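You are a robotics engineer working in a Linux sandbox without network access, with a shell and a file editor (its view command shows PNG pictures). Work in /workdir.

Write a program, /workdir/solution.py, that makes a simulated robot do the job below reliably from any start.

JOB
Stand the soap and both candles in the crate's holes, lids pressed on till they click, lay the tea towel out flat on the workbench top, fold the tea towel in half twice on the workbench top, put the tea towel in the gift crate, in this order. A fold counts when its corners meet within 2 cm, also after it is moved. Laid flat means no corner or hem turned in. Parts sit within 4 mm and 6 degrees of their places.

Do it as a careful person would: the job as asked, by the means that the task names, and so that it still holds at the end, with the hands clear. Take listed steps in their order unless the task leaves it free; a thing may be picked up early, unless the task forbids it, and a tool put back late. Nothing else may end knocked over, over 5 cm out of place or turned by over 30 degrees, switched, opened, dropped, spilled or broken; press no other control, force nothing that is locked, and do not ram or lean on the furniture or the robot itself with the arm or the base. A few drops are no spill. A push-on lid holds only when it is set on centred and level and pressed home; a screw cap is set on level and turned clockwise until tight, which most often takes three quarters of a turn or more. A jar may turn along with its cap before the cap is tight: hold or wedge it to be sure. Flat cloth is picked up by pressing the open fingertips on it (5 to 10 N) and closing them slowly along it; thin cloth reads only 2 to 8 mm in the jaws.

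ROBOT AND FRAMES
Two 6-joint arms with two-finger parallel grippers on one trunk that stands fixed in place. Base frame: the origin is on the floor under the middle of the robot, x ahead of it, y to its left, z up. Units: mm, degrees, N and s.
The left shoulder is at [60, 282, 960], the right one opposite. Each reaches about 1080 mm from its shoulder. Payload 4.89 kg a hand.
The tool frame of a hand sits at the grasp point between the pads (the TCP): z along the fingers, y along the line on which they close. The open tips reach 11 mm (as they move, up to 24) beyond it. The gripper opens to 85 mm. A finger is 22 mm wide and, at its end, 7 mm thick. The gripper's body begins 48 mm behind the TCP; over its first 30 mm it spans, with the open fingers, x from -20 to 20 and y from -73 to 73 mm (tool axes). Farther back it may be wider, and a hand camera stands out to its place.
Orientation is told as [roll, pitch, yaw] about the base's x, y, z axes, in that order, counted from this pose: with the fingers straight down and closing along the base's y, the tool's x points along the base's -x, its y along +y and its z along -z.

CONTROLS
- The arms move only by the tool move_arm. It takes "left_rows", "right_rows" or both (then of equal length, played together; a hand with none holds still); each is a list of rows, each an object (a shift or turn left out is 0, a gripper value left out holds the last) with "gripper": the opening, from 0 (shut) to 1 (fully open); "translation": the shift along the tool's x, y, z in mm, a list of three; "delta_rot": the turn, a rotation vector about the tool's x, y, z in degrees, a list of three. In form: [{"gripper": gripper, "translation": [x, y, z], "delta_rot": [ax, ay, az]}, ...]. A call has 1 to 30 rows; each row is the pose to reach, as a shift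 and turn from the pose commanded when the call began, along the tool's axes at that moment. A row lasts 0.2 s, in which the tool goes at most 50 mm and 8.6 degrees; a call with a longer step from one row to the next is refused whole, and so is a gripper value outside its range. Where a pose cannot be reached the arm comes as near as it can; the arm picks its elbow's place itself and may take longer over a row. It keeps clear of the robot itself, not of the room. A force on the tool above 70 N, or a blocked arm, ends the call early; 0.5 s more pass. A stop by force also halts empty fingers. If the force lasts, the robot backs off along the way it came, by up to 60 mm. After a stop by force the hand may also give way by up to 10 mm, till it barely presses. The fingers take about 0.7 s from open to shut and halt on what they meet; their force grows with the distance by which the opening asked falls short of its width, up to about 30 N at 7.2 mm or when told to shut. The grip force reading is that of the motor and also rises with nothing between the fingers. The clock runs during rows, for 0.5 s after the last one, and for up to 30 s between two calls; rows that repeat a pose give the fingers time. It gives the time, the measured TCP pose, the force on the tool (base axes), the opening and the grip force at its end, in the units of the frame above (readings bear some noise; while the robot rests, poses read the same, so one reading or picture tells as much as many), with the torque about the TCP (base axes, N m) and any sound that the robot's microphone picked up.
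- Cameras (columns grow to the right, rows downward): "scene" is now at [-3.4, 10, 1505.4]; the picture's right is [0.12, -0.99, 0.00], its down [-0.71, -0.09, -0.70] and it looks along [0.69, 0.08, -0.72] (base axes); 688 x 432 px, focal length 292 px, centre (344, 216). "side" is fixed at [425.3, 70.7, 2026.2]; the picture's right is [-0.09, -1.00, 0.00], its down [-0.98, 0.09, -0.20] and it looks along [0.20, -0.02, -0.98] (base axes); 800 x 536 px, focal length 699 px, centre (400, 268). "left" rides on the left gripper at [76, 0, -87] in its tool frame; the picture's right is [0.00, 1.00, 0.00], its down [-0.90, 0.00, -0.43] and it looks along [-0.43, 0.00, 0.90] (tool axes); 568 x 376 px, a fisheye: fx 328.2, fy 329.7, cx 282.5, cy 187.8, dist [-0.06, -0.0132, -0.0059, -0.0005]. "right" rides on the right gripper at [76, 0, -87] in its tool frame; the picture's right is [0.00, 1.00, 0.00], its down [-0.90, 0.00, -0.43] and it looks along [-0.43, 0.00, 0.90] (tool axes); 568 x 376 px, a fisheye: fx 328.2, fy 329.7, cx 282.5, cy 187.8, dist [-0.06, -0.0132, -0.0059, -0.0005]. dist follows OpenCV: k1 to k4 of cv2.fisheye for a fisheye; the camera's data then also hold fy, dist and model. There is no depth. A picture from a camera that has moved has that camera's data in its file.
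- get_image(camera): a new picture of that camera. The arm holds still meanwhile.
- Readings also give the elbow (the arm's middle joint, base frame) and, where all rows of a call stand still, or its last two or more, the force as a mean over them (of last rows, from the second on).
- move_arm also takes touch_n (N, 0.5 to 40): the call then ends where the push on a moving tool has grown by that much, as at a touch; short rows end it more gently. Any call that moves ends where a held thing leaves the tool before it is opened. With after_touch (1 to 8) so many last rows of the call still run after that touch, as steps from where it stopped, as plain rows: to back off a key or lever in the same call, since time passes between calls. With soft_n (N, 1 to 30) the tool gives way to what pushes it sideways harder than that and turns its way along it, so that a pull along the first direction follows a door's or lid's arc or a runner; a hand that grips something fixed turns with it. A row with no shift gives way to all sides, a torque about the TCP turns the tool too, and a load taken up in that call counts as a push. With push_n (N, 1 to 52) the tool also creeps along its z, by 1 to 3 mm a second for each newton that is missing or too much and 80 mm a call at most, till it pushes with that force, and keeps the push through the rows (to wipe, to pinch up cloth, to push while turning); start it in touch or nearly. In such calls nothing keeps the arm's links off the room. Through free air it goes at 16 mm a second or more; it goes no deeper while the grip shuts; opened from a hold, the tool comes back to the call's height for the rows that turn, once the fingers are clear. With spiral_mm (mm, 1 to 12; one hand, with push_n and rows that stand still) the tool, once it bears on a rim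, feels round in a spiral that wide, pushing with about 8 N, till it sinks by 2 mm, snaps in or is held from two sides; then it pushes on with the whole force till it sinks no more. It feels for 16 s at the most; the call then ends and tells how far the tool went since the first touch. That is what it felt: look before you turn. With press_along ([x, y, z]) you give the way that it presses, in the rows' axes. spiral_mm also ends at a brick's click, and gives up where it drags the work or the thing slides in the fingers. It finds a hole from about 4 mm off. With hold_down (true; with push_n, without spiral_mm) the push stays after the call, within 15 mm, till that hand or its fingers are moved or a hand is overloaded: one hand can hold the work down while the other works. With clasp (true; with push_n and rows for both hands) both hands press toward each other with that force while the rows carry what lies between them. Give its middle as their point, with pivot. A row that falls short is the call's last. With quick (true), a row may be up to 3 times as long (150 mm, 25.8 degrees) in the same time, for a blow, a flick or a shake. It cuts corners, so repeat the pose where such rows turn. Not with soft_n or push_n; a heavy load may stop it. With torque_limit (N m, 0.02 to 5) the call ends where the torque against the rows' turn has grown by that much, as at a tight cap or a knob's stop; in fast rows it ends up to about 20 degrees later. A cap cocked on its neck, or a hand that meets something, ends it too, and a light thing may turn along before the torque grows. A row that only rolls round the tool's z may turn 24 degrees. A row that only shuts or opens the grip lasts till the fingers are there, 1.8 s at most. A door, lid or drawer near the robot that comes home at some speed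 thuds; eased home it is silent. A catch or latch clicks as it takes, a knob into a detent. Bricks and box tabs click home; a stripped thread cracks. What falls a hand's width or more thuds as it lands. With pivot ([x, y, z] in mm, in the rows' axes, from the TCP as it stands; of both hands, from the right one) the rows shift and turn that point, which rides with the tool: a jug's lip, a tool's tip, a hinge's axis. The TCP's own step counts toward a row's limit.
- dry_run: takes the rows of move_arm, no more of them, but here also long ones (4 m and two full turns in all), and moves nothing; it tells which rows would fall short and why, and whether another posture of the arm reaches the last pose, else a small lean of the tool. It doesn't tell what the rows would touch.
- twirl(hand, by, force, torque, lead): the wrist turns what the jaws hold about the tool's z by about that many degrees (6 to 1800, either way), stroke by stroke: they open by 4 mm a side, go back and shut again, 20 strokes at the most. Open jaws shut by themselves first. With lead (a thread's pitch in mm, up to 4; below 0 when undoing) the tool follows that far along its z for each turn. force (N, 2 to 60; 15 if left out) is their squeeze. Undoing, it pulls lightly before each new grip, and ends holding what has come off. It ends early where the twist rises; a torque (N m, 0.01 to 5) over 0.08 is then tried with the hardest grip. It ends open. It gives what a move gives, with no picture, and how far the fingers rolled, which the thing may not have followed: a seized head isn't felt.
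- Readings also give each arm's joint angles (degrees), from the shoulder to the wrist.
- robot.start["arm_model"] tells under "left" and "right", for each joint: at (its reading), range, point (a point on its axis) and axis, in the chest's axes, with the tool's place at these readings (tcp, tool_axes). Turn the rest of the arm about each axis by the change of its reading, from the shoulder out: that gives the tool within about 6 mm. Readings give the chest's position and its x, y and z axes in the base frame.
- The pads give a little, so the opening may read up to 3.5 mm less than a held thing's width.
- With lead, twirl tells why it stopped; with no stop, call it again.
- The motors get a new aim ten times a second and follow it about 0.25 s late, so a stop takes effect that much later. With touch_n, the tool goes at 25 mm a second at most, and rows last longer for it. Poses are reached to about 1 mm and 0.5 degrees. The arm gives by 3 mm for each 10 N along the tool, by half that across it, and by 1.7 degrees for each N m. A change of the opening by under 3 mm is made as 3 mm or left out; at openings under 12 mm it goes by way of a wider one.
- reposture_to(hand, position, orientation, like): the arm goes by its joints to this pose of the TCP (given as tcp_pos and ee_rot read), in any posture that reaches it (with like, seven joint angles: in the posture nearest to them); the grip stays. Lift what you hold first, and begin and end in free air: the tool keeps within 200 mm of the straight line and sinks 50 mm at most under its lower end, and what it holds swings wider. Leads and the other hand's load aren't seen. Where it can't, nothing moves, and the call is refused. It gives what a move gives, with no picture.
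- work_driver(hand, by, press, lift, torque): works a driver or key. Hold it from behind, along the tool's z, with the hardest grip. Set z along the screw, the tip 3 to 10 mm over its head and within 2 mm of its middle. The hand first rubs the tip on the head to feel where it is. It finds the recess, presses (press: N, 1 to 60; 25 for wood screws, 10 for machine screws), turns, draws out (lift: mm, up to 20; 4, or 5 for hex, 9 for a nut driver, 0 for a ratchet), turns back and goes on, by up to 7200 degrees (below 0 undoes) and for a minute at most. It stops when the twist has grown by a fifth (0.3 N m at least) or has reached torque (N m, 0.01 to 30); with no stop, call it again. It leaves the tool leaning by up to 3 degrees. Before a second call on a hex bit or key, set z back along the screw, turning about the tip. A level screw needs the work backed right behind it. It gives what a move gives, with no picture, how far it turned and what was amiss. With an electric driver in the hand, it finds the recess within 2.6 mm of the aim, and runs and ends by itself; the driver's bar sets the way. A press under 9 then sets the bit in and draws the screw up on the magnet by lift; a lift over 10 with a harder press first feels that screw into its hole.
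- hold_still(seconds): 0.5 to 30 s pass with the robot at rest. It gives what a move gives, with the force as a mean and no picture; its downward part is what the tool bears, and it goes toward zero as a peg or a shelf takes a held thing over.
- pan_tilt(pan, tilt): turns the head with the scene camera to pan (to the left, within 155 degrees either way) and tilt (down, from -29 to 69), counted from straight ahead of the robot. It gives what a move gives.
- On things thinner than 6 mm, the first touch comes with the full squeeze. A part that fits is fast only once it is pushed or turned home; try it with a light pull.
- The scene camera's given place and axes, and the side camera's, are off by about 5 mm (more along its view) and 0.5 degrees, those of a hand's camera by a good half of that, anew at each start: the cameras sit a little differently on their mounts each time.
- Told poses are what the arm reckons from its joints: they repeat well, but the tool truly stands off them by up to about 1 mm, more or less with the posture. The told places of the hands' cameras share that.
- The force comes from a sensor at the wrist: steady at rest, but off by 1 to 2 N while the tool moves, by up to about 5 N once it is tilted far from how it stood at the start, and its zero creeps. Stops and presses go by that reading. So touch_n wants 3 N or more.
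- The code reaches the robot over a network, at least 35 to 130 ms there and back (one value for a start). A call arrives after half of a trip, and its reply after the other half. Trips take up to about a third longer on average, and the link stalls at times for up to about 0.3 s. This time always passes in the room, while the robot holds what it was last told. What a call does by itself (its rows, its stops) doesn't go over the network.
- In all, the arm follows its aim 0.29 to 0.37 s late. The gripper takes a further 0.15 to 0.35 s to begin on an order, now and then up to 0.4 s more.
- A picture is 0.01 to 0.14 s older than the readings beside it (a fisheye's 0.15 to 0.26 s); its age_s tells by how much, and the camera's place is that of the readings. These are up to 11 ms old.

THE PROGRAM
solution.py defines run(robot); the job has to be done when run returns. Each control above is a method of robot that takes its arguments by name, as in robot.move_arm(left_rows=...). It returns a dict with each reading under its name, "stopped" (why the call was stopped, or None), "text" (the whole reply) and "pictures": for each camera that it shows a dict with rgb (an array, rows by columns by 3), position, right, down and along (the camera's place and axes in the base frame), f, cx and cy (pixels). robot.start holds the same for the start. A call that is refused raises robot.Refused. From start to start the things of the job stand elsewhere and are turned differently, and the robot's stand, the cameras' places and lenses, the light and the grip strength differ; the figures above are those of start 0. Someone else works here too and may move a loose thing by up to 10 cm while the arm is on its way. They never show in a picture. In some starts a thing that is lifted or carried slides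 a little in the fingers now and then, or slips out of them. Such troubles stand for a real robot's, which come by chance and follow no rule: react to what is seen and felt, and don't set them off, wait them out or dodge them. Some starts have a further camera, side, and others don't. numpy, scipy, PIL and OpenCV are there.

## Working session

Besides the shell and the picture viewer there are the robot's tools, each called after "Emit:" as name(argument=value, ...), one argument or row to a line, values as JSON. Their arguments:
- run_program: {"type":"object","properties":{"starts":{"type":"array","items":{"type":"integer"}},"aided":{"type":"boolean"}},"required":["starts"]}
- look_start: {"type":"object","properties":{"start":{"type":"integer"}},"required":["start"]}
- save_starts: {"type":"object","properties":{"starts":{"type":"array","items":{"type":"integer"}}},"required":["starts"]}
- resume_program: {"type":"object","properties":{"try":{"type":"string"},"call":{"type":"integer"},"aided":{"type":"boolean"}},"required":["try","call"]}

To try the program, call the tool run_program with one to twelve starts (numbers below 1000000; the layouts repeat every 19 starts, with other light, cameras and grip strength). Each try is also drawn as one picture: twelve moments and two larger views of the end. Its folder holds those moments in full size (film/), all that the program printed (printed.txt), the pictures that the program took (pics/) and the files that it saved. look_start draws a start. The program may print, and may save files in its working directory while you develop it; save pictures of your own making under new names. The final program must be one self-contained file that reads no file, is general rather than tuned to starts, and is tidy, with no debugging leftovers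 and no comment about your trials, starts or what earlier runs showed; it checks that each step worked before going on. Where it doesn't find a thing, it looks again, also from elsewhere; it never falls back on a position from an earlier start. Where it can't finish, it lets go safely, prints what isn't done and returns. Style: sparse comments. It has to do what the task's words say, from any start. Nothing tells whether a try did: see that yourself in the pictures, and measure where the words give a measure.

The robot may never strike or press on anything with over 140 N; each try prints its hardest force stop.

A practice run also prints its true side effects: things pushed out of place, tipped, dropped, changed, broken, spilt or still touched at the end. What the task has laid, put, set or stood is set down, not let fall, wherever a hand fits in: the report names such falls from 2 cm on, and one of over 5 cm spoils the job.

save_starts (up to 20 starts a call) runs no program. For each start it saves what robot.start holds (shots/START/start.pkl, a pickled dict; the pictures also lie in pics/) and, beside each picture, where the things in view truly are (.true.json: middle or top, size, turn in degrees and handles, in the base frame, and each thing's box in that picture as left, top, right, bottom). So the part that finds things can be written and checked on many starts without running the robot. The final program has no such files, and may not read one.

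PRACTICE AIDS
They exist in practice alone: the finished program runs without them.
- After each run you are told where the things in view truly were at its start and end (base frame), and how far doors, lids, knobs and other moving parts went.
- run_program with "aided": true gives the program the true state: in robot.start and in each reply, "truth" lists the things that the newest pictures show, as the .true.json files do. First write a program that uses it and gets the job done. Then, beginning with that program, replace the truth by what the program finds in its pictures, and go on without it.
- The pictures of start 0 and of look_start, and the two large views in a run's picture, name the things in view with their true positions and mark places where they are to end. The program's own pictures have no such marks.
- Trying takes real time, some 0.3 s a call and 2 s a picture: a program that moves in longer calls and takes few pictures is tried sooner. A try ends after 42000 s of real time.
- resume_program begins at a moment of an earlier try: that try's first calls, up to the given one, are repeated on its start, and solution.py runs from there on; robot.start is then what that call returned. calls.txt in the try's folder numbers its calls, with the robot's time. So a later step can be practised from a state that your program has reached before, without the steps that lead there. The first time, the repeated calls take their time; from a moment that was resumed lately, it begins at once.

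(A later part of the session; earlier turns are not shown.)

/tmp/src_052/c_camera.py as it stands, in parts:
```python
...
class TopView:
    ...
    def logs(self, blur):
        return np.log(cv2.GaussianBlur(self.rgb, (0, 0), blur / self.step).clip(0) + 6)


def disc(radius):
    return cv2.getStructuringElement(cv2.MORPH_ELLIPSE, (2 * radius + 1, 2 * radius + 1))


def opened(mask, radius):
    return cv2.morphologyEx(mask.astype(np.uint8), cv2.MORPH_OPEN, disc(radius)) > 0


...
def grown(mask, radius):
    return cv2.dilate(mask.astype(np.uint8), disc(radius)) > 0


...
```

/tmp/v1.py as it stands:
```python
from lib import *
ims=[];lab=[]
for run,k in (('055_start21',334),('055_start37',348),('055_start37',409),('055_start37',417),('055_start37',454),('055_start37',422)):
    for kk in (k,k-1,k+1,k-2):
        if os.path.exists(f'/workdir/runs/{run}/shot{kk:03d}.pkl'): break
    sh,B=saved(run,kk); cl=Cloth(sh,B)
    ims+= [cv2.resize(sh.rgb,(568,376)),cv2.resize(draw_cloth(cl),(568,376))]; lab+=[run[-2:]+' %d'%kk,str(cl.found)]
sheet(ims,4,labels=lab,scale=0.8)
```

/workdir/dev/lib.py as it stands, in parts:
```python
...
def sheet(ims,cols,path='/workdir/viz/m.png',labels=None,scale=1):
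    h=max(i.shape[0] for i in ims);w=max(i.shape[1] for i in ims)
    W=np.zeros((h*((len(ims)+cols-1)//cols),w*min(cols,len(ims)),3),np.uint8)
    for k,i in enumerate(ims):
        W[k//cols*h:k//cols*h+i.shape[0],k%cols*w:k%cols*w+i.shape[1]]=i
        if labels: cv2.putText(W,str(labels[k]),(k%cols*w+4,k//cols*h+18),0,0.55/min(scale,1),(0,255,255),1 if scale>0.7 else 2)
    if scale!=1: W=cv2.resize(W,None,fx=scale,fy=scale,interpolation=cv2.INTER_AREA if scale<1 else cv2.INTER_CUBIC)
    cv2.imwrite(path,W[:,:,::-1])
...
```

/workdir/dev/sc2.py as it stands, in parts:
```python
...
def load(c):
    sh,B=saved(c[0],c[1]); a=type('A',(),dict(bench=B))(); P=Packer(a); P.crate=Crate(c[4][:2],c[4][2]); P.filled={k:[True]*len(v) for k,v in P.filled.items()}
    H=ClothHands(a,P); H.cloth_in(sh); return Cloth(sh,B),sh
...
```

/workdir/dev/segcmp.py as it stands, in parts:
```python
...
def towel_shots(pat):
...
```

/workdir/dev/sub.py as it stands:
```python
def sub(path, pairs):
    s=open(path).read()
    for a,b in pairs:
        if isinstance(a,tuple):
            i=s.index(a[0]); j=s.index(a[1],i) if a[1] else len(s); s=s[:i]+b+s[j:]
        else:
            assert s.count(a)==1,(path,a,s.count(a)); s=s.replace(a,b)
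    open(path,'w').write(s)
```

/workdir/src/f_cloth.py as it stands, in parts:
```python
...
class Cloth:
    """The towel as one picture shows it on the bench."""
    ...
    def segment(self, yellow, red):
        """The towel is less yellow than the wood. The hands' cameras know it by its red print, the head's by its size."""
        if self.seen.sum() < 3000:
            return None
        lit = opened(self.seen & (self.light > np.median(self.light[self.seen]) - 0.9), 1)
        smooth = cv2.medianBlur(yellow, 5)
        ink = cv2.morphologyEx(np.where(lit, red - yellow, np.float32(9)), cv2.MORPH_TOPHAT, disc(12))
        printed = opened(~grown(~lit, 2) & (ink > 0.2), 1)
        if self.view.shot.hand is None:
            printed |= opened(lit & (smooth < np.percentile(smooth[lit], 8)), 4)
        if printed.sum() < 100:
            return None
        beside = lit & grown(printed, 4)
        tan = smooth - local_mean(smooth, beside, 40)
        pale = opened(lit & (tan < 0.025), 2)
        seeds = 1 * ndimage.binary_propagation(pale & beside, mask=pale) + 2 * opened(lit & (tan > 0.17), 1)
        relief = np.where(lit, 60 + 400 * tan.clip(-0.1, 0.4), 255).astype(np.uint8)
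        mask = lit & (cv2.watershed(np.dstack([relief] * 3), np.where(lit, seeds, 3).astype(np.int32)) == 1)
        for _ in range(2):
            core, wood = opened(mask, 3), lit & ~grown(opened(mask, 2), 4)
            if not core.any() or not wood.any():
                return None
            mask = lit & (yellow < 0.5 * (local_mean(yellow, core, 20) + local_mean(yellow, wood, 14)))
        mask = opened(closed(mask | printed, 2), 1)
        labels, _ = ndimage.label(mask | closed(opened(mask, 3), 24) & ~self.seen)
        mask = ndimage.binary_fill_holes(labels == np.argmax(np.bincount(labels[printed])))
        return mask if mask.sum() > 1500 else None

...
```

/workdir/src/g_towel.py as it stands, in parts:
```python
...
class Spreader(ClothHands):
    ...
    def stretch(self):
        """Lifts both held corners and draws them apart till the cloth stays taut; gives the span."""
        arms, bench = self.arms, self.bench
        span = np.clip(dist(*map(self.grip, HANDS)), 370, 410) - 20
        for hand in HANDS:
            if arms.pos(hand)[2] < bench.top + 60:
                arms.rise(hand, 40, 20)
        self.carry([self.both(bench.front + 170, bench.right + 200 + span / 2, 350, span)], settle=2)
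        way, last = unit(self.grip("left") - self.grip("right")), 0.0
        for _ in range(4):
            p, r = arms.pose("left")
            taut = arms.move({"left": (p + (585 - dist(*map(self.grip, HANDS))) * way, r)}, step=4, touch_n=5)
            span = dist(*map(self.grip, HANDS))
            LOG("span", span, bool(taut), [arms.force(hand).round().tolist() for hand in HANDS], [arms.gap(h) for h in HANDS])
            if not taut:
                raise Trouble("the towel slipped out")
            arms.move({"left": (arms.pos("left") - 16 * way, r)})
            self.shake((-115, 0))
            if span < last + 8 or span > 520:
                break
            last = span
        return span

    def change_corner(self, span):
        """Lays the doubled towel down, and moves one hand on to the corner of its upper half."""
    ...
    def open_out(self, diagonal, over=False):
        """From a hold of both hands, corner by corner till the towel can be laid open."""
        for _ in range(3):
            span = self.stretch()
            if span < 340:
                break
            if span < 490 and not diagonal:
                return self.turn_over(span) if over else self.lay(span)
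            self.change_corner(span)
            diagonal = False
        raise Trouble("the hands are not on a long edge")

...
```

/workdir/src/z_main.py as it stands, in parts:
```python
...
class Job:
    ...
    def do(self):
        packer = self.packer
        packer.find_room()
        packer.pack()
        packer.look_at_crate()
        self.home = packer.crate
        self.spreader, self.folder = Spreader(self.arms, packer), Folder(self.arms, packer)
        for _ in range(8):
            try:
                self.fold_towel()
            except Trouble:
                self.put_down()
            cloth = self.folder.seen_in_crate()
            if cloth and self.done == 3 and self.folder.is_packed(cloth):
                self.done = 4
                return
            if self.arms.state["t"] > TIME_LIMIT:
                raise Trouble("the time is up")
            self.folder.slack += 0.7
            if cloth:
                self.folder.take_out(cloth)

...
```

View /workdir/viz/m.png

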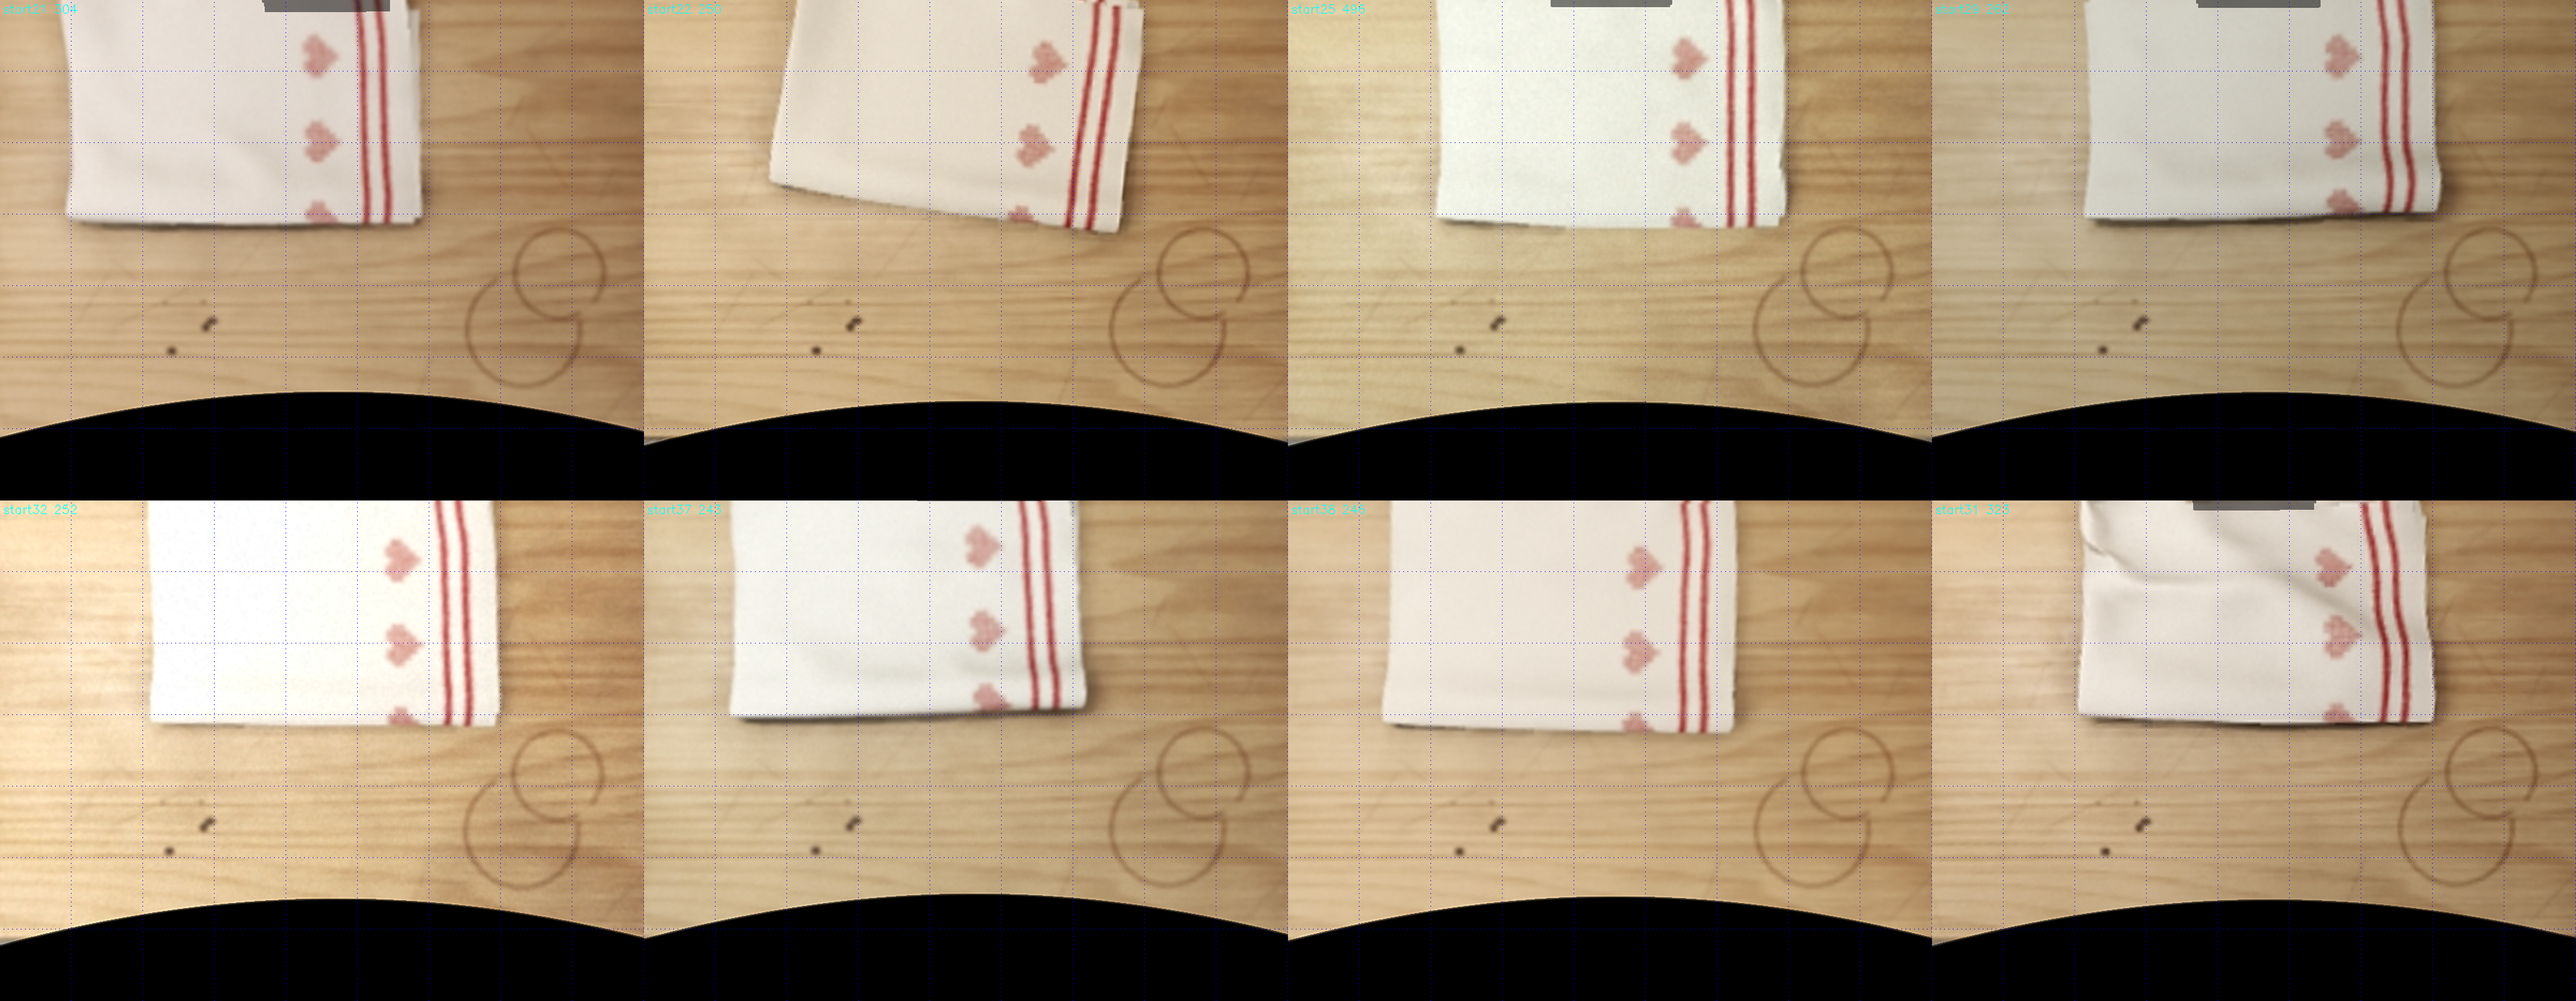

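```bash
cd /workdir/dev; PYTHONPATH=.:$PYTHONPATH python3 /tmp/v1.py
```

```text
(no output)
```

View /workdir/viz/m.png

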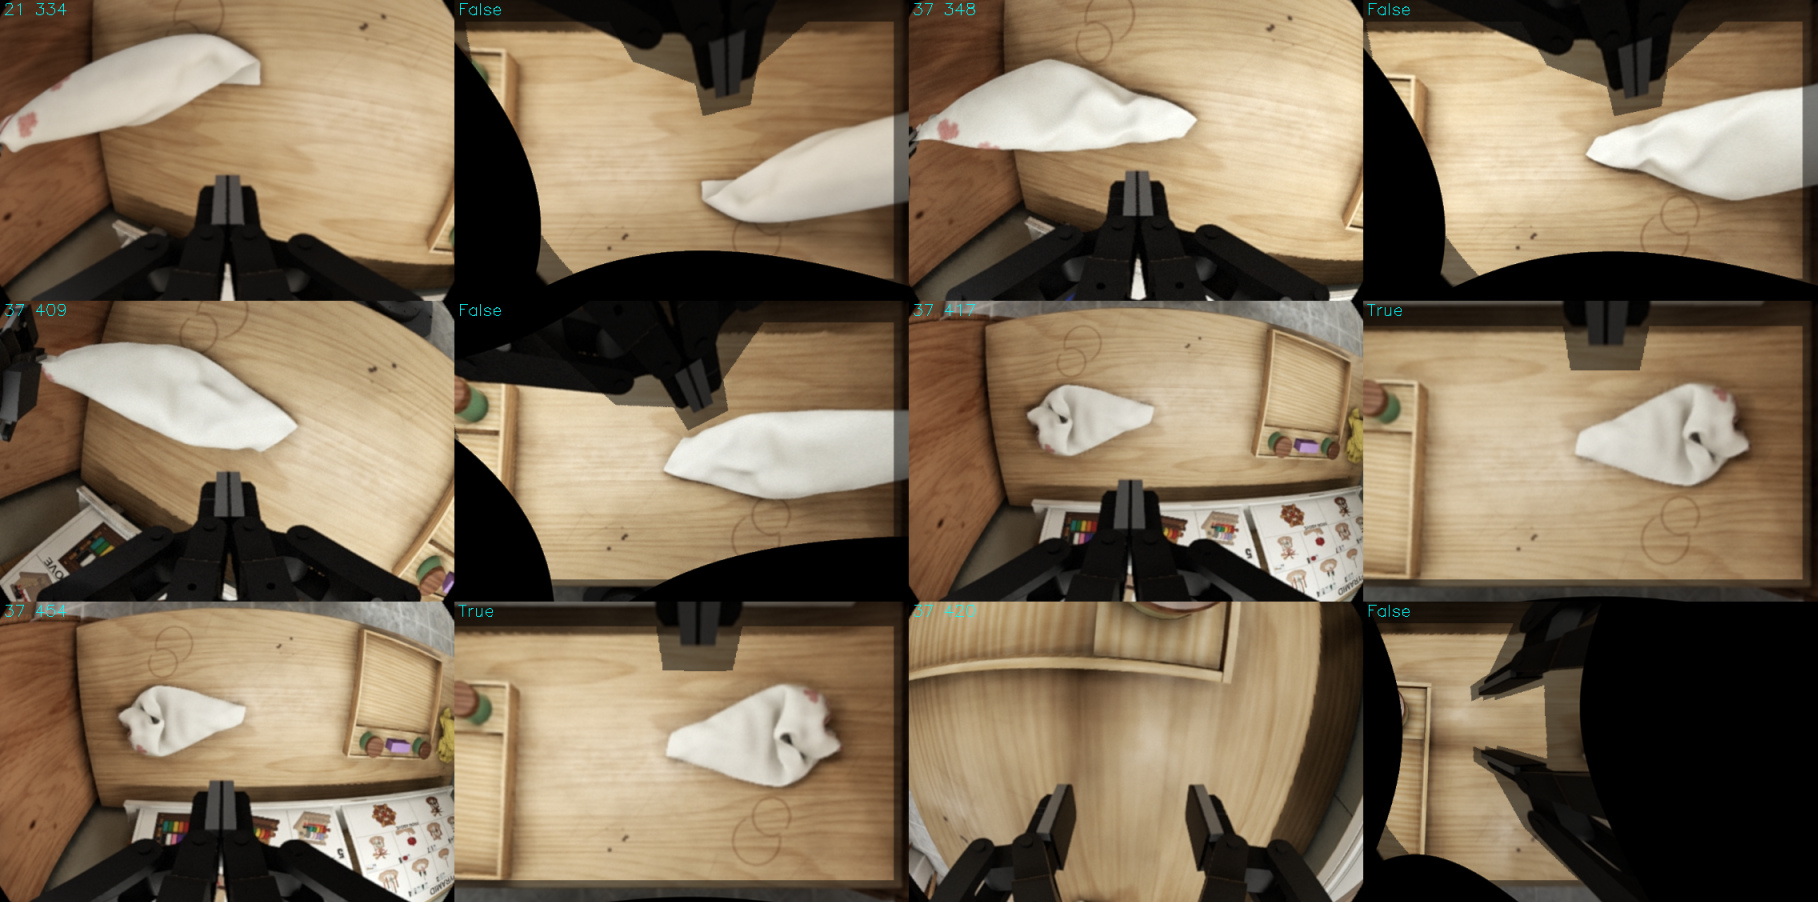

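```bash
cd /workdir/dev; cat segcmp.py | head -50; grep STATE ../runs/055_start37/log.txt; grep -n "def without_packed" -A14 ../src/e_parts.py; grep -n "def packed" -A6 ../src/e_parts.py
```

```text
from lib import *
import re,time
g=dict(globals()); exec(open(os.environ.get('OLD','/tmp/f_old.py')).read(),g); Old=g['Cloth']
def towel_shots(pat):
    for f in sorted(glob.glob(f'/workdir/runs/{pat}/log.txt')):
        run=f.split('/')[-2]; log=open(f).read()
        m=re.search(r'c(\d+) STATE (.*)',log)
        if not m: continue
        st=eval(m.group(2)); crate=Crate(st['crate'][:2],st['crate'][2])
        skip={int(k) for k in re.findall(r' c(\d+) slide',log)}|{int(k)-1 for k in re.findall(r' c(\d+) TW hang',log)}
        for p in sorted(glob.glob(f'/workdir/runs/{run}/shot*.pkl')):
            k=int(p[-7:-4])
            if k>int(m.group(1)) and k not in skip:
                sh,B=saved(run,k)
                rim=crate.box((0,0),(160,160),0).rim(40)[0]; sh.hide([at(xy,z) for xy in rim for z in (740,800)])
                yield run,k,sh,B
if __name__=='__main__':
  ims=[];L=[];n=0;t0=time.time();steps=[];cnt={}
  for run,k,sh,B in towel_shots(sys.argv[1]):
    a,b=Old(sh,B),Cloth(sh,B); n+=1
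    steps.append((round(float(getattr(b,'step',0)),2),int(b.found)))
    ma,mb=[(c.mask&c.seen) if c.found else np.zeros(c.seen.shape,bool) for c in(a,b)]
    cnt[a.found,b.found]=cnt.get((a.found,b.found),0)+1
    if (ma^mb).sum()>600 :
        ims+=[draw_cloth(a)[-420:,-720:],draw_cloth(b)[-420:,-720:]];L+=[run[9:]+' %d'%k,'%.2f'%steps[-1][0]]
  print(n,len(ims)//2,time.time()-t0,cnt, sorted(s for s,f in steps if f)[:10],sorted(s for s,f in steps if not f)[-10:])
  pickle.dump((ims,L),open('/tmp/cmp%s.pkl'%sys.argv[2],'wb'))
197 c102 STATE {'bench': (418.5, -530.0), 'crate': [588.1, 259.9, -92.6], 'mounts': {'left': [-0.61, 3.32, -2.0, -0.11, 0.12, 0.07], 'right': [2.14, 1.2, 1.16, 0.08, 0.16, -0.06]}, 'home': [584.4, 221.2, 4.2]}
575 c269 STATE {'bench': (418.5, -530.0), 'crate': [588.0, 260.0, -92.6], 'mounts': {'left': [-0.61, 3.32, -2.0, -0.11, 0.12, 0.07], 'right': [2.14, 1.2, 1.16, 0.08, 0.16, -0.06]}, 'home': [584.4, 221.2, 4.2]}
104:    def without_packed(self, shot, *kinds):
105-        for part in self.packed():
106-            if part.kind in kinds:
107-                shot.hide(part.hull(Crate.INSERT))
108-        return shot
109-
110-    def survey(self):
111-        """Looks at the crate, from several sides if need be, till every part is accounted for."""
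112-        arms, self.parts, self.shots, told = self.arms, [], [], set()
113-        for yaw, away in ((0, 320), (-80, 330), (80, 330), (0, 420), (-130, 400), (130, 400)):
114-            shot = arms.look(self.HAND, at(self.crate.xy, Crate.INSERT), away, yaw)
115-            if shot is None or not self.see_crate(shot):
116-                continue
117-            told |= self.check_seats(shot)
118-            self.shots.append(self.without_packed(shot, *self.filled))
89:    def packed(self):
90-        return [self.seated(kind, k) for kind, seats in self.filled.items() for k, full in enumerate(seats) if full]
91-
92-    def check_seats(self, shot):
93-        """Notes which seats are filled; gives those that the picture tells of."""
94-        told = set()
95-        for kind, k in (("soap", 0), ("lid", 0), ("lid", 1), ("candle", 0), ("candle", 1)):
```

```bash
cd /workdir/dev; cp ../src/f_cloth.py /tmp/f_old.py; cat > /tmp/v2.py <<'EOF'
from segcmp import *
rows=[]
for run,k,sh,B in towel_shots(sys.argv[1]):
    if sh.hand is None: continue
    cl=Cloth(sh,B)
    if cl.seen.sum()<3000: continue
    r,g,b=np.moveaxis(cl.view.logs(0.9),-1,0); y=cv2.medianBlur(g-b,5)
    lit=opened(cl.seen&(cl.light>np.median(cl.light[cl.seen])-0.9),1)
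    pal=cv2.dilate(np.where(lit,y,9).astype(np.float32),disc(10))
    ref=np.percentile(y[lit],75)
    m=grown(cl.mask,5) if cl.found else np.zeros_like(lit)
    rows.append((run[-2:],k,cl.found,round(float((m&lit).sum()/lit.sum()),2),round(float(ref-pal[m].min()),2) if m.any() else 0,round(float(ref-pal[~m].min()),2)))
pickle.dump(rows,open('/tmp/rows%s.pkl'%sys.argv[2],'wb'))
EOF
export PYTHONPATH=.:$PYTHONPATH; time (python3 /tmp/v2.py '055_start2*' a & python3 /tmp/v2.py '055_start3[1-7]' b; wait); python3 - <<'EOF'
import pickle,numpy as np
R=pickle.load(open('/tmp/rowsa.pkl','rb'))+pickle.load(open('/tmp/rowsb.pkl','rb'))
F=[r for r in R if r[2] and r[3]<0.7]
print(len(R),len(F),'towel',np.percentile([r[4] for r in F],[0,1,5,25,50,100]),'wood',np.percentile([r[5] for r in F],[50,75,95,99,100]))
print([r for r in R if not r[2]])
print([r for r in F if r[5]>0.2]); print([r for r in F if r[4]<0.26])
EOF
```

```text
548 481 towel [0.15 0.2  0.22 0.25 0.27 0.35] wood [0.15 0.17 0.2  0.3  0.32]
[('21', 308, False, 0.0, 0, 0.3), ('21', 310, False, 0.0, 0, 0.26), ('21', 314, False, 0.0, 0, 0.3), ('21', 334, False, 0.0, 0, 0.28), ('21', 346, False, 0.0, 0, 0.27), ('21', 358, False, 0.0, 0, 0.24), ('22', 254, False, 0.0, 0, 0.24), ('22', 256, False, 0.0, 0, 0.25), ('22', 260, False, 0.0, 0, 0.24), ('22', 369, False, 0.0, 0, 0.2), ('22', 371, False, 0.0, 0, 0.23), ('22', 375, False, 0.0, 0, 0.2), ('22', 381, False, 0.0, 0, 0.19), ('25', 221, False, 0.0, 0, 0.23), ('25', 223, False, 0.0, 0, 0.26), ('25', 227, False, 0.0, 0, 0.23), ('25', 233, False, 0.0, 0, 0.23), ('25', 543, False, 0.0, 0, 0.09), ('25', 545, False, 0.0, 0, 0.13), ('29', 292, False, 0.0, 0, 0.3), ('29', 309, False, 0.0, 0, 0.09), ('29', 311, False, 0.0, 0, 0.11), ('31', 327, False, 0.0, 0, 0.25), ('31', 329,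 False, 0.0, 0, 0.26), ('31', 333, False, 0.0, 0, 0.25), ('32', 299, False, 0.0, 0, 0.09), ('32', 301, False, 0.0, 0, 0.1), ('34', 362, False, 0.0, 0, 0.2), ('35', 311, False, 0.0, 0, 0.21), ('35', 313, False, 0.0, 0, 0.23), ('35', 317, False, 0.0, 0, 0.21), ('35', 359, False, 0.0, 0, 0.26), ('37', 311, False, 0.0, 0, 0.29), ('37', 348, False, 0.0, 0, 0.27), ('37', 359, False, 0.0, 0, 0.25), ('37', 409, False, 0.0, 0, 0.28), ('37', 420, False, 0.0, 0, 0.11), ('37', 426, False, 0.0, 0, 0.11), ('37', 434, False, 0.0, 0, 0.11), ('37', 444, False, 0.0, 0, 0.11), ('37', 457, False, 0.0, 0, 0.09), ('37', 463, False, 0.0, 0, 0.08), ('37', 469, False, 0.0, 0, 0.08), ('37', 477, False, 0.0, 0, 0.08), ('37', 488, False, 0.0, 0, 0.12), ('37', 494, False, 0.0, 0, 0.12), ('37', 500, False, 0.0, 0, 0.12), ('37', 508, False, 0.0, 0, 0.12), ('37', 518, False, 0.0, 0, 0.26), ('37', 520, False, 0.0, 0, 0.26)]
[('21', 257, True, 0.6, 0.28, 0.21), ('21', 441, True, 0.26, 0.29, 0.29), ('22', 155, True, 0.41, 0.28, 0.26), ('22', 303, True, 0.32, 0.29, 0.28), ('25', 105, True, 0.41, 0.29, 0.24), ('25', 155, True, 0.25, 0.29, 0.31), ('25', 295, True, 0.2, 0.27, 0.3), ('25', 297, True, 0.2, 0.27, 0.3), ('25', 360, True, 0.32, 0.3, 0.28), ('25', 362, True, 0.32, 0.3, 0.29), ('25', 517, True, 0.16, 0.31, 0.21), ('29', 283, True, 0.15, 0.31, 0.22), ('31', 396, True, 0.07, 0.27, 0.25), ('31', 477, True, 0.27, 0.33, 0.21), ('33', 148, True, 0.29, 0.28, 0.27), ('33', 355, True, 0.29, 0.27, 0.21), ('33', 422, True, 0.25, 0.29, 0.3), ('33', 520, True, 0.25, 0.28, 0.32), ('34', 426, True, 0.24, 0.29, 0.27), ('36', 230, True, 0.36, 0.27, 0.26), ('36', 366, True, 0.22, 0.27, 0.3)]
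[('21', 121, True, 0.3, 0.23, 0.14), ('21', 174, True, 0.61, 0.22, 0.08), ('21', 183, True, 0.6, 0.23, 0.09), ('21', 198, True, 0.6, 0.23, 0.09), ('21', 208, True, 0.58, 0.22, 0.11), ('21', 210, True, 0.57, 0.22, 0.1), ('21', 242, True, 0.66, 0.23, 0.08), ('21', 251, True, 0.66, 0.23, 0.08), ('21', 395, True, 0.33, 0.22, 0.12), ('21', 472, True, 0.38, 0.24, 0.07), ('21', 504, True, 0.37, 0.25, 0.11), ('22', 126, True, 0.29, 0.25, 0.15), ('22', 135, True, 0.21, 0.25, 0.13), ('22', 157, True, 0.36, 0.25, 0.12), ('22', 188, True, 0.64, 0.25, 0.1), ('22', 197, True, 0.65, 0.25, 0.1), ('22', 233, True, 0.42, 0.25, 0.13), ('22', 280, True, 0.34, 0.24, 0.14), ('22', 334, True, 0.64, 0.25, 0.1), ('22', 343, True, 0.64, 0.25, 0.11), ('22', 409, True, 0.23, 0.25, 0.16), ('22', 438, True, 0.29, 0.25, 0.15), ('22', 442, True, 0.11, 0.25, 0.19), ('22', 477, True, 0.11, 0.25, 0.14), ('22', 500, True, 0.43, 0.24, 0.11), ('25', 117, True, 0.17, 0.24, 0.12), ('25', 134, True, 0.23, 0.25, 0.15), ('25', 186, True, 0.64, 0.25, 0.09), ('25', 393, True, 0.24, 0.24, 0.08), ('25', 425, True, 0.65, 0.24, 0.08), ('25', 434, True, 0.65, 0.24, 0.09), ('25', 479, True, 0.44, 0.25, 0.13), ('29', 88, True, 0.13, 0.25, 0.18), ('29', 105, True, 0.3, 0.22, 0.14), ('29', 158, True, 0.64, 0.24, 0.1), ('29', 167, True, 0.64, 0.24, 0.1), ('29', 175, True, 0.66, 0.21, 0.08), ('29', 177, True, 0.65, 0.19, 0.08), ('29', 245, True, 0.42, 0.23, 0.12), ('29', 291, True, 0.25, 0.24, 0.14), ('29', 326, True, 0.22, 0.24, 0.08), ('29', 384, True, 0.29, 0.22, 0.14), ('29', 406, True, 0.38, 0.24, 0.11), ('29', 454, True, 0.65, 0.2, 0.09), ('29', 486, True, 0.63, 0.25, 0.1), ('29', 494, True, 0.64, 0.21, 0.1), ('29', 517, True, 0.54, 0.24, 0.08), ('29', 519, True, 0.47, 0.25, 0.09), ('31', 100, True, 0.13, 0.25, 0.18), ('31',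 120, True, 0.39, 0.25, 0.16), ('31', 127, True, 0.39, 0.22, 0.12), ('31', 133, True, 0.32, 0.25, 0.15), ('31', 141, True, 0.16, 0.24, 0.14), ('31', 156, True, 0.23, 0.25, 0.16), ('31', 180, True, 0.44, 0.24, 0.13), ('31', 211, True, 0.3, 0.24, 0.14), ('31', 243, True, 0.65, 0.24, 0.09), ('31', 306, True, 0.43, 0.24, 0.13), ('31', 366, True, 0.24, 0.25, 0.16), ('31', 420, True, 0.22, 0.25, 0.17), ('31', 451, True, 0.31, 0.25, 0.12), ('31', 482, True, 0.45, 0.23, 0.09), ('32', 157, True, 0.24, 0.25, 0.12), ('32', 159, True, 0.55, 0.21, 0.09), ('33', 103, True, 0.13, 0.25, 0.16), ('33', 129, True, 0.12, 0.25, 0.15), ('33', 181, True, 0.63, 0.24, 0.09), ('33', 190, True, 0.64, 0.24, 0.08), ('33', 198, True, 0.64, 0.21, 0.09), ('33', 238, True, 0.68, 0.24, 0.08), ('33', 240, True, 0.68, 0.22, 0.09), ('33', 280, True, 0.68, 0.22, 0.08), ('33', 282, True, 0.68, 0.22, 0.09), ('34', 111, True, 0.36, 0.23, 0.09), ('34', 113, True, 0.38, 0.23, 0.09), ('34', 130, True, 0.1, 0.25, 0.15), ('34', 132, True, 0.09, 0.24, 0.15), ('34', 154, True, 0.21, 0.25, 0.16), ('34', 185, True, 0.65, 0.24, 0.08), ('34', 194, True, 0.65, 0.21, 0.08), ('34', 220, True, 0.54, 0.21, 0.05), ('34', 222, True, 0.5, 0.23, 0.07), ('34', 226, True, 0.53, 0.21, 0.05), ('34', 232, True, 0.61, 0.25, 0.06), ('34', 234, True, 0.61, 0.25, 0.06), ('34', 264, True, 0.16, 0.24, 0.15), ('34', 284, True, 0.37, 0.23, 0.11), ('34', 315, True, 0.65, 0.22, 0.08), ('34', 324, True, 0.66, 0.22, 0.08), ('34', 350, True, 0.51, 0.22, 0.06), ('34', 352, True, 0.48, 0.23, 0.07), ('34', 356, True, 0.52, 0.22, 0.06), ('34', 406, True, 0.3, 0.23, 0.14), ('34', 454, True, 0.22, 0.25, 0.17), ('34', 458, True, 0.21, 0.25, 0.14), ('34', 460, True, 0.19, 0.25, 0.15), ('34', 482, True, 0.25, 0.24, 0.16), ('35', 91, True, 0.13, 0.25, 0.18),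 ('35', 132, True, 0.25, 0.25, 0.16), ('35', 134, True, 0.32, 0.24, 0.13), ('35', 154, True, 0.36, 0.24, 0.11), ('35', 220, True, 0.64, 0.22, 0.06), ('35', 235, True, 0.63, 0.22, 0.11), ('35', 413, True, 0.21, 0.25, 0.16), ('35', 420, True, 0.15, 0.25, 0.13), ('35', 433, True, 0.13, 0.25, 0.16), ('35', 445, True, 0.13, 0.23, 0.12), ('35', 462, True, 0.24, 0.25, 0.16), ('35', 484, True, 0.32, 0.24, 0.12), ('35', 486, True, 0.31, 0.25, 0.13), ('35', 509, True, 0.49, 0.25, 0.08), ('35', 511, True, 0.44, 0.25, 0.09), ('36', 105, True, 0.13, 0.25, 0.18), ('36', 123, True, 0.37, 0.23, 0.12), ('36', 264, True, 0.69, 0.15, 0.03), ('36', 279, True, 0.3, 0.23, 0.15), ('36', 281, True, 0.23, 0.25, 0.15), ('36', 327, True, 0.32, 0.23, 0.14), ('36', 329, True, 0.32, 0.23, 0.13), ('36', 397, True, 0.64, 0.22, 0.08), ('36', 406, True, 0.65, 0.22, 0.08), ('36', 414, True, 0.65, 0.19, 0.09), ('36', 446, True, 0.65, 0.23, 0.08), ('36', 454, True, 0.68, 0.2, 0.09), ('36', 486, True, 0.65, 0.22, 0.08), ('36', 494, True, 0.67, 0.2, 0.09), ('37', 110, True, 0.19, 0.25, 0.07), ('37', 124, True, 0.21, 0.25, 0.17), ('37', 126, True, 0.2, 0.24, 0.13), ('37', 128, True, 0.19, 0.24, 0.14), ('37', 181, True, 0.64, 0.25, 0.11), ('37', 190, True, 0.64, 0.25, 0.11), ('37', 226, True, 0.48, 0.23, 0.1), ('37', 275, True, 0.25, 0.23, 0.1), ('37', 326, True, 0.27, 0.25, 0.14), ('37', 394, True, 0.17, 0.25, 0.15)]
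real	1m13.298s
user	1m54.596s
sys	0m5.254s
```

```bash
cd /workdir/dev; export PYTHONPATH=.:$PYTHONPATH; cat > /tmp/e3.py <<'EOF'
from sub import sub
sub('../src/f_cloth.py',[
('''        """The towel is less yellow than the wood. The hands' cameras know it by its red print, the head's by its size."""''',
'''        """The towel is less yellow than the wood, and is known by its red print or, without that, as the palest patch."""'''),
('''        if printed.sum() < 100:
''','''        elif printed.sum() < 600:
            patches = cv2.dilate(np.where(lit, smooth, np.float32(9)), disc(10))
            if patches.min() < np.percentile(smooth[lit], 75) - 0.2:
                printed = grown(patches < patches.min() + 0.04, 6)
        if printed.sum() < 100:
''')])
EOF
python3 /tmp/e3.py; (python3 segcmp.py '055_start2*' a & python3 segcmp.py '055_start3[1-7]' b; wait) | cut -c1-200; python3 - <<'EOF'
from lib import *
a,b=[pickle.load(open('/tmp/cmp%s.pkl'%k,'rb')) for k in 'ab']
ims=a[0]+b[0]; L=a[1]+b[1]; print(len(ims))
sheet(ims[1::2],8,labels=L[::2],scale=0.35)
EOF
```

```text
242 17 87.24652910232544 {(True, True): 219, (False, True): 17, (False, False): 6} [0.0, 0.0, 0.0, 0.0, 0.0, 0.0, 0.0, 0.0, 0.0, 0.0] [0.0, 0.0, 0.0, 0.0, 0.0, 0.0]
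377 17 134.5092978477478 {(True, True): 349, (False, True): 14, (False, False): 14} [0.0, 0.0, 0.0, 0.0, 0.0, 0.0, 0.0, 0.0, 0.0, 0.0] [0.0, 0.0, 0.0, 0.0, 0.0, 0.0, 0.0, 0.0, 0.0, 0.0]
68
```

View /workdir/viz/m.png

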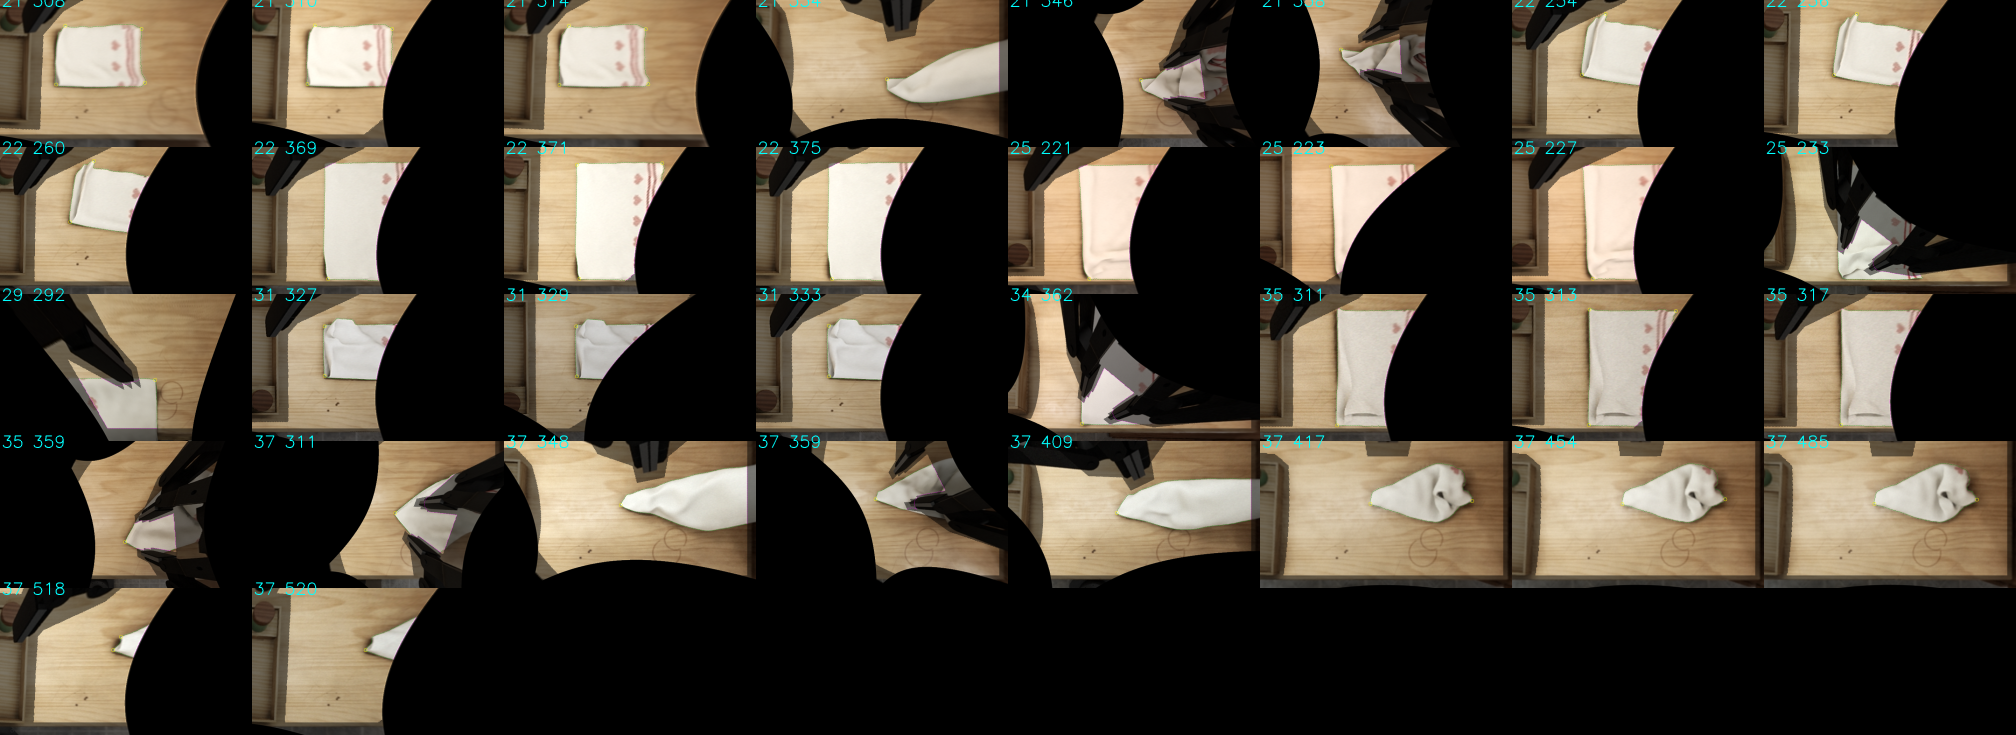

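```bash
cd /workdir/dev; export PYTHONPATH=.:$PYTHONPATH; cat > /tmp/e4.py <<'EOF'
from sub import sub
sub('../src/g_towel.py',[('(585 - dist','(615 - dist'),('self.change_corner(span)','self.change_corner(min(span, 565))')])
sub('../src/z_main.py',[('self.folder.slack += 0.7','self.folder.slack = min(self.folder.slack + 0.7, 3.5)')])
EOF
python3 /tmp/e4.py; cat f2.py par.sh fake.py
```

```text
from fake import *
import traceback,time
class FF:
    def __init__(s,B,x0,y0,dx,dy):
        o=np.array([B.front+x0,B.right+y0]); s.corners=o+np.array([[0,0],[dx,0],[dx,dy],[0,dy]]); s.cloth=type('C',(),dict(print_middle=lambda c:[0,1],middle=[0,0],edges_in=lambda c,e:np.ones(9,bool)))(); s.sides=np.array([dx,dy,dx,dy],float)
    yaw=Frame.yaw
    middle=Frame.middle
    def shows(s,*a): return True
    def edges_in(s,e): return np.ones(9,bool)
def step(name,f,out,a):
    a.least=1e9; t=time.time()
    try: f(); out.append('%s %.0f(%.0fs)'%(name,a.least,time.time()-t))
    except Exception as e: out.append('%s FAIL %s @%s'%(name,str(e)[:30],' '.join('%s:%d'%(q.name,q.lineno) for q in traceback.extract_tb(e.__traceback__)[2:-1])))
which=sys.argv[2].split(',') if len(sys.argv)>2 else os.environ.get('STEPS','edge,lay,wipe,f1,f2,crate').split(',')
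for s in range(int(sys.argv[1]),19,2):
    B=true_bench(s); a=FA(B); P=Packer(a); P.crate=true_crate(s); P.filled={k:[True]*len(v) for k,v in P.filled.items()}
    P.left_limit=lambda:B.right+986
    home=P.crate; pend=[]; out=[]; g['LOG']=lambda *v:None
    def lac():
        if pend: P.crate=pend.pop()
        assert a.look('left',at(P.crate.xy,766),330,0); B.loose=P.crate.walls()+P.packed(); return type('S',(),{'hand':'left'})
    real=P.slide_crate
    def slide(goal,w): pend[:]=[goal,P.crate]; real(goal,w); pend.clear()
    P.slide_crate=slide; P.look_at_crate=lac; B.loose=P.crate.walls()+P.packed()
    of=a.fingers
    def fing(gaps,**o):
        of(gaps,**o)
        if pend and gaps.get('left')==[0.0]*3: a.state['left_finger_gap']=6
    a.fingers=fing
    step('room',lambda:(P.park('right'),P.make_room(640)),out,a)
    S=Spreader(a,P); F=Folder(a,P); logs=[]
    g['LOG']=lambda *v:logs.append(v)
    le=S.left_end()-B.right; y0=le-300-239
    cs=[Corner(np.array([B.front+16,B.right+y0]),heading(45),heading(0),heading(90)),Corner(np.array([B.front+16,B.right+y0+478]),heading(-45),heading(0),heading(-90))]
    FC.view=type('V',(),dict(x=np.full(9000,B.front+215),y=np.full(9000,B.right+le-300))); FC.mask=FC.seen=np.ones(9000,bool); FC.corner_near=lambda s,xy,w:min(s.corners,key=lambda c:dist(c.tip,xy))
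    S.cloth_in=lambda sh:FC(cs)
    FC.reaches_back=lambda *a:False
    if 'trail' in which:
        for turn in (0,180):
            e=Corner(np.array([B.front+175,B.right+270]),heading(-90)); FC.end_toward=lambda s,w,n:e
            S.held={'right':turn}; P.park('left'); a.put('right',*S.holding('right',[B.front+175,B.right+330,800],90,0)); S.look_closer=lambda h,c:c
            S.carry([{'right':S.holding('right',[B.front+175,B.right+330,z],90,40)} for z in (980,1310)],30)
            step('trail',lambda:S.trail(515),out,a)
            step('take',lambda:S.take('left',e,60) or 1/0,out,a); S.held.clear()
            for h in HANDS: a.put(h,np.array([B.front-70,SIDE[h]*330,1060.]),tool())
    if 'edge' in which:
        step('survey',lambda:S.survey(),out,a)
        step('edge',lambda:S.take_long_edge(*cs),out,a)
        a.taut=[464,464]
        step('lay',lambda:S.lay(S.stretch()),out,a); S.held.clear()
    if 'wipe' in which:
        step('wipe',lambda:(S.survey(),S.wipe({h:(np.array([B.front+225,B.right+y]),np.array([B.front+320,B.right+y])) for h,y in(('right',y0+23),('left',y0+455))})),out,a)
    fr=FF(B,16,y0,326,478); F.cloth_in=lambda sh:fr; F.draw_back=lambda c,*a:c; fr.cloth.creased=lambda:False; g['Frame']=lambda c:c
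    if 'f1' in which: step('f1',lambda:(F.survey(),F.fold_once(fr)),out,a); F.held.clear()
    ys=[v for v in logs if v[0]=='line']
    Y=float(os.environ.get('Y',500))
    fr=FF(B,14,Y-239,330,239)
    ow=F.wipe
    def wp(st):
        ow(st); fr.corners=fr.corners+np.mean([e-s for s,e in st.values()],0)
    F.wipe=wp
    if 'f2' in which: step('f2',lambda:(F.survey(),F.fold_again(fr)),out,a); F.held.clear()
    yy=max(Y-120+B.right,F.handy_y())-B.right
    fr=FF(B,130,yy-120,168,239)
    if 'turn' in which: step('turn',lambda:(F.survey(('right',170,370,420)),F.turn_round(fr)),out,a)
    if os.environ.get('T'): fr=FF(B,41,F.handy_y()-B.right-120,168,239)
    if 'crate' in which: step('crate',lambda:(F.survey(('right',170,370,420)),F.put_in_crate(fr),P.park('right'),P.park('left')),out,a)
    if 'out' in which:
        room=P.crate.compartment(); cl=type('C',(),{})(); cl.mask=np.ones((70,70),bool); cl.points=np.tile(room.xy,(700,1))
        F.look_closer=lambda h,c:c
        step('out',lambda:(P.look_at_crate(),a.look('left',at(room.xy,746),360,gap=0.) or 1/0,F.take_out(cl)),out,a)
    step('home',lambda:(P.slide_crate(home,10),P.park('left')),out,a)
    info=[v for v in logs if v[0] in("line","bring","turn")]
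    print('%2d'%s,round(B.front),round(B.right),' '.join(out),str([v[1:] if v[0]=='bring' else (v[1],v[3],v[4]) for v in info]).replace('array','').replace(' ','').replace("'",''),flush=True)
export OMP_NUM_THREADS=1 OPENBLAS_NUM_THREADS=1; (timeout 500 python3 $1 0 > /tmp/a0.txt 2>&1 &  timeout 500 python3 $1 1 > /tmp/a1.txt 2>&1; wait); cat /tmp/a0.txt /tmp/a1.txt | sort | cut -c1-260
from lib import *
import builtins
g=Arms.play.__globals__
g['LOG']=lambda *a:None; g['TW']=lambda *a:None
class FR:
    start={}
    class Refused(Exception): pass
class FA(Arms):
    def __init__(s,B):
        super().__init__(FR); s.bench=B; s.state={'stopped':None}; s.least=1e9; s.rows=0; s.taut=None
        for h in HANDS: s.put(h,np.array([B.front-70,SIDE[h]*330,1060.]),tool()); s.state[h+'_finger_gap']=85; s.state[h+'_wrist_force']=[0,0,0]
    def put(s,h,p,r):
        s.state[h+'_tcp_pos']=np.array(p); s.state[h+'_ee_rot']=Rotation.from_matrix(r@FINGERS_DOWN.T).as_euler('xyz',degrees=True)
    def play(s,rows,**o):
        for row in rows:
            s.least=min(s.least,s.clearance(row)); s.rows+=1
            for h,(p,r,*gp) in row.items():
                s.put(h,p,r)
                if gp: s.state[h+"_finger_gap"]=max(gp[0],2.4)
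            if 'touch_n' in o and s.taut and dist(s.pos('left'),s.pos('right'))>s.taut[0]: s.taut.pop(0); return 'touch'
    def fingers(s,gaps,**o):
        for h,v in gaps.items(): s.state[h+'_finger_gap']=max(v[-1],2.4)
    def call(s,*a,**k): return s.state
    def shot(s,c): return 'shot'
def benches():
    return sorted({(round(true_bench(s).front),round(true_bench(s).right)) for s in range(19)})
def world(f,r):
    B=Bench(f,r,740.); a=FA(B); P=Packer(a); P.crate=Crate((f+210,r+640+153),90); B.loose=P.crate.walls(); return B,a,P
def corner(B,x,y,inw,left=True):
    e,h=heading(inw+45),heading(inw-45)
    return Corner(np.array([B.front+x,B.right+y],float),heading(inw),*( (h,e) if left else (e,h)),80)
class FC:
    found=True
    def __init__(s,cs): s.corners=cs
    def covers(s,xy): return [True]
    def end_toward(s,w): return max(s.corners,key=lambda c:c.tip@w)

def _ex(s,cs):
    s.corners=cs; s.outline=np.array([c.tip+d for c in cs for d in ([0,0],[40,60],[90,100],[150,110])]).repeat(30,0); s.real=np.ones(len(s.outline),bool); s.middle=s.outline.mean(0) if cs else 0
FC.__init__=_ex
FC.rim_at=lambda s,t:Corner(t,heading(-80))
```

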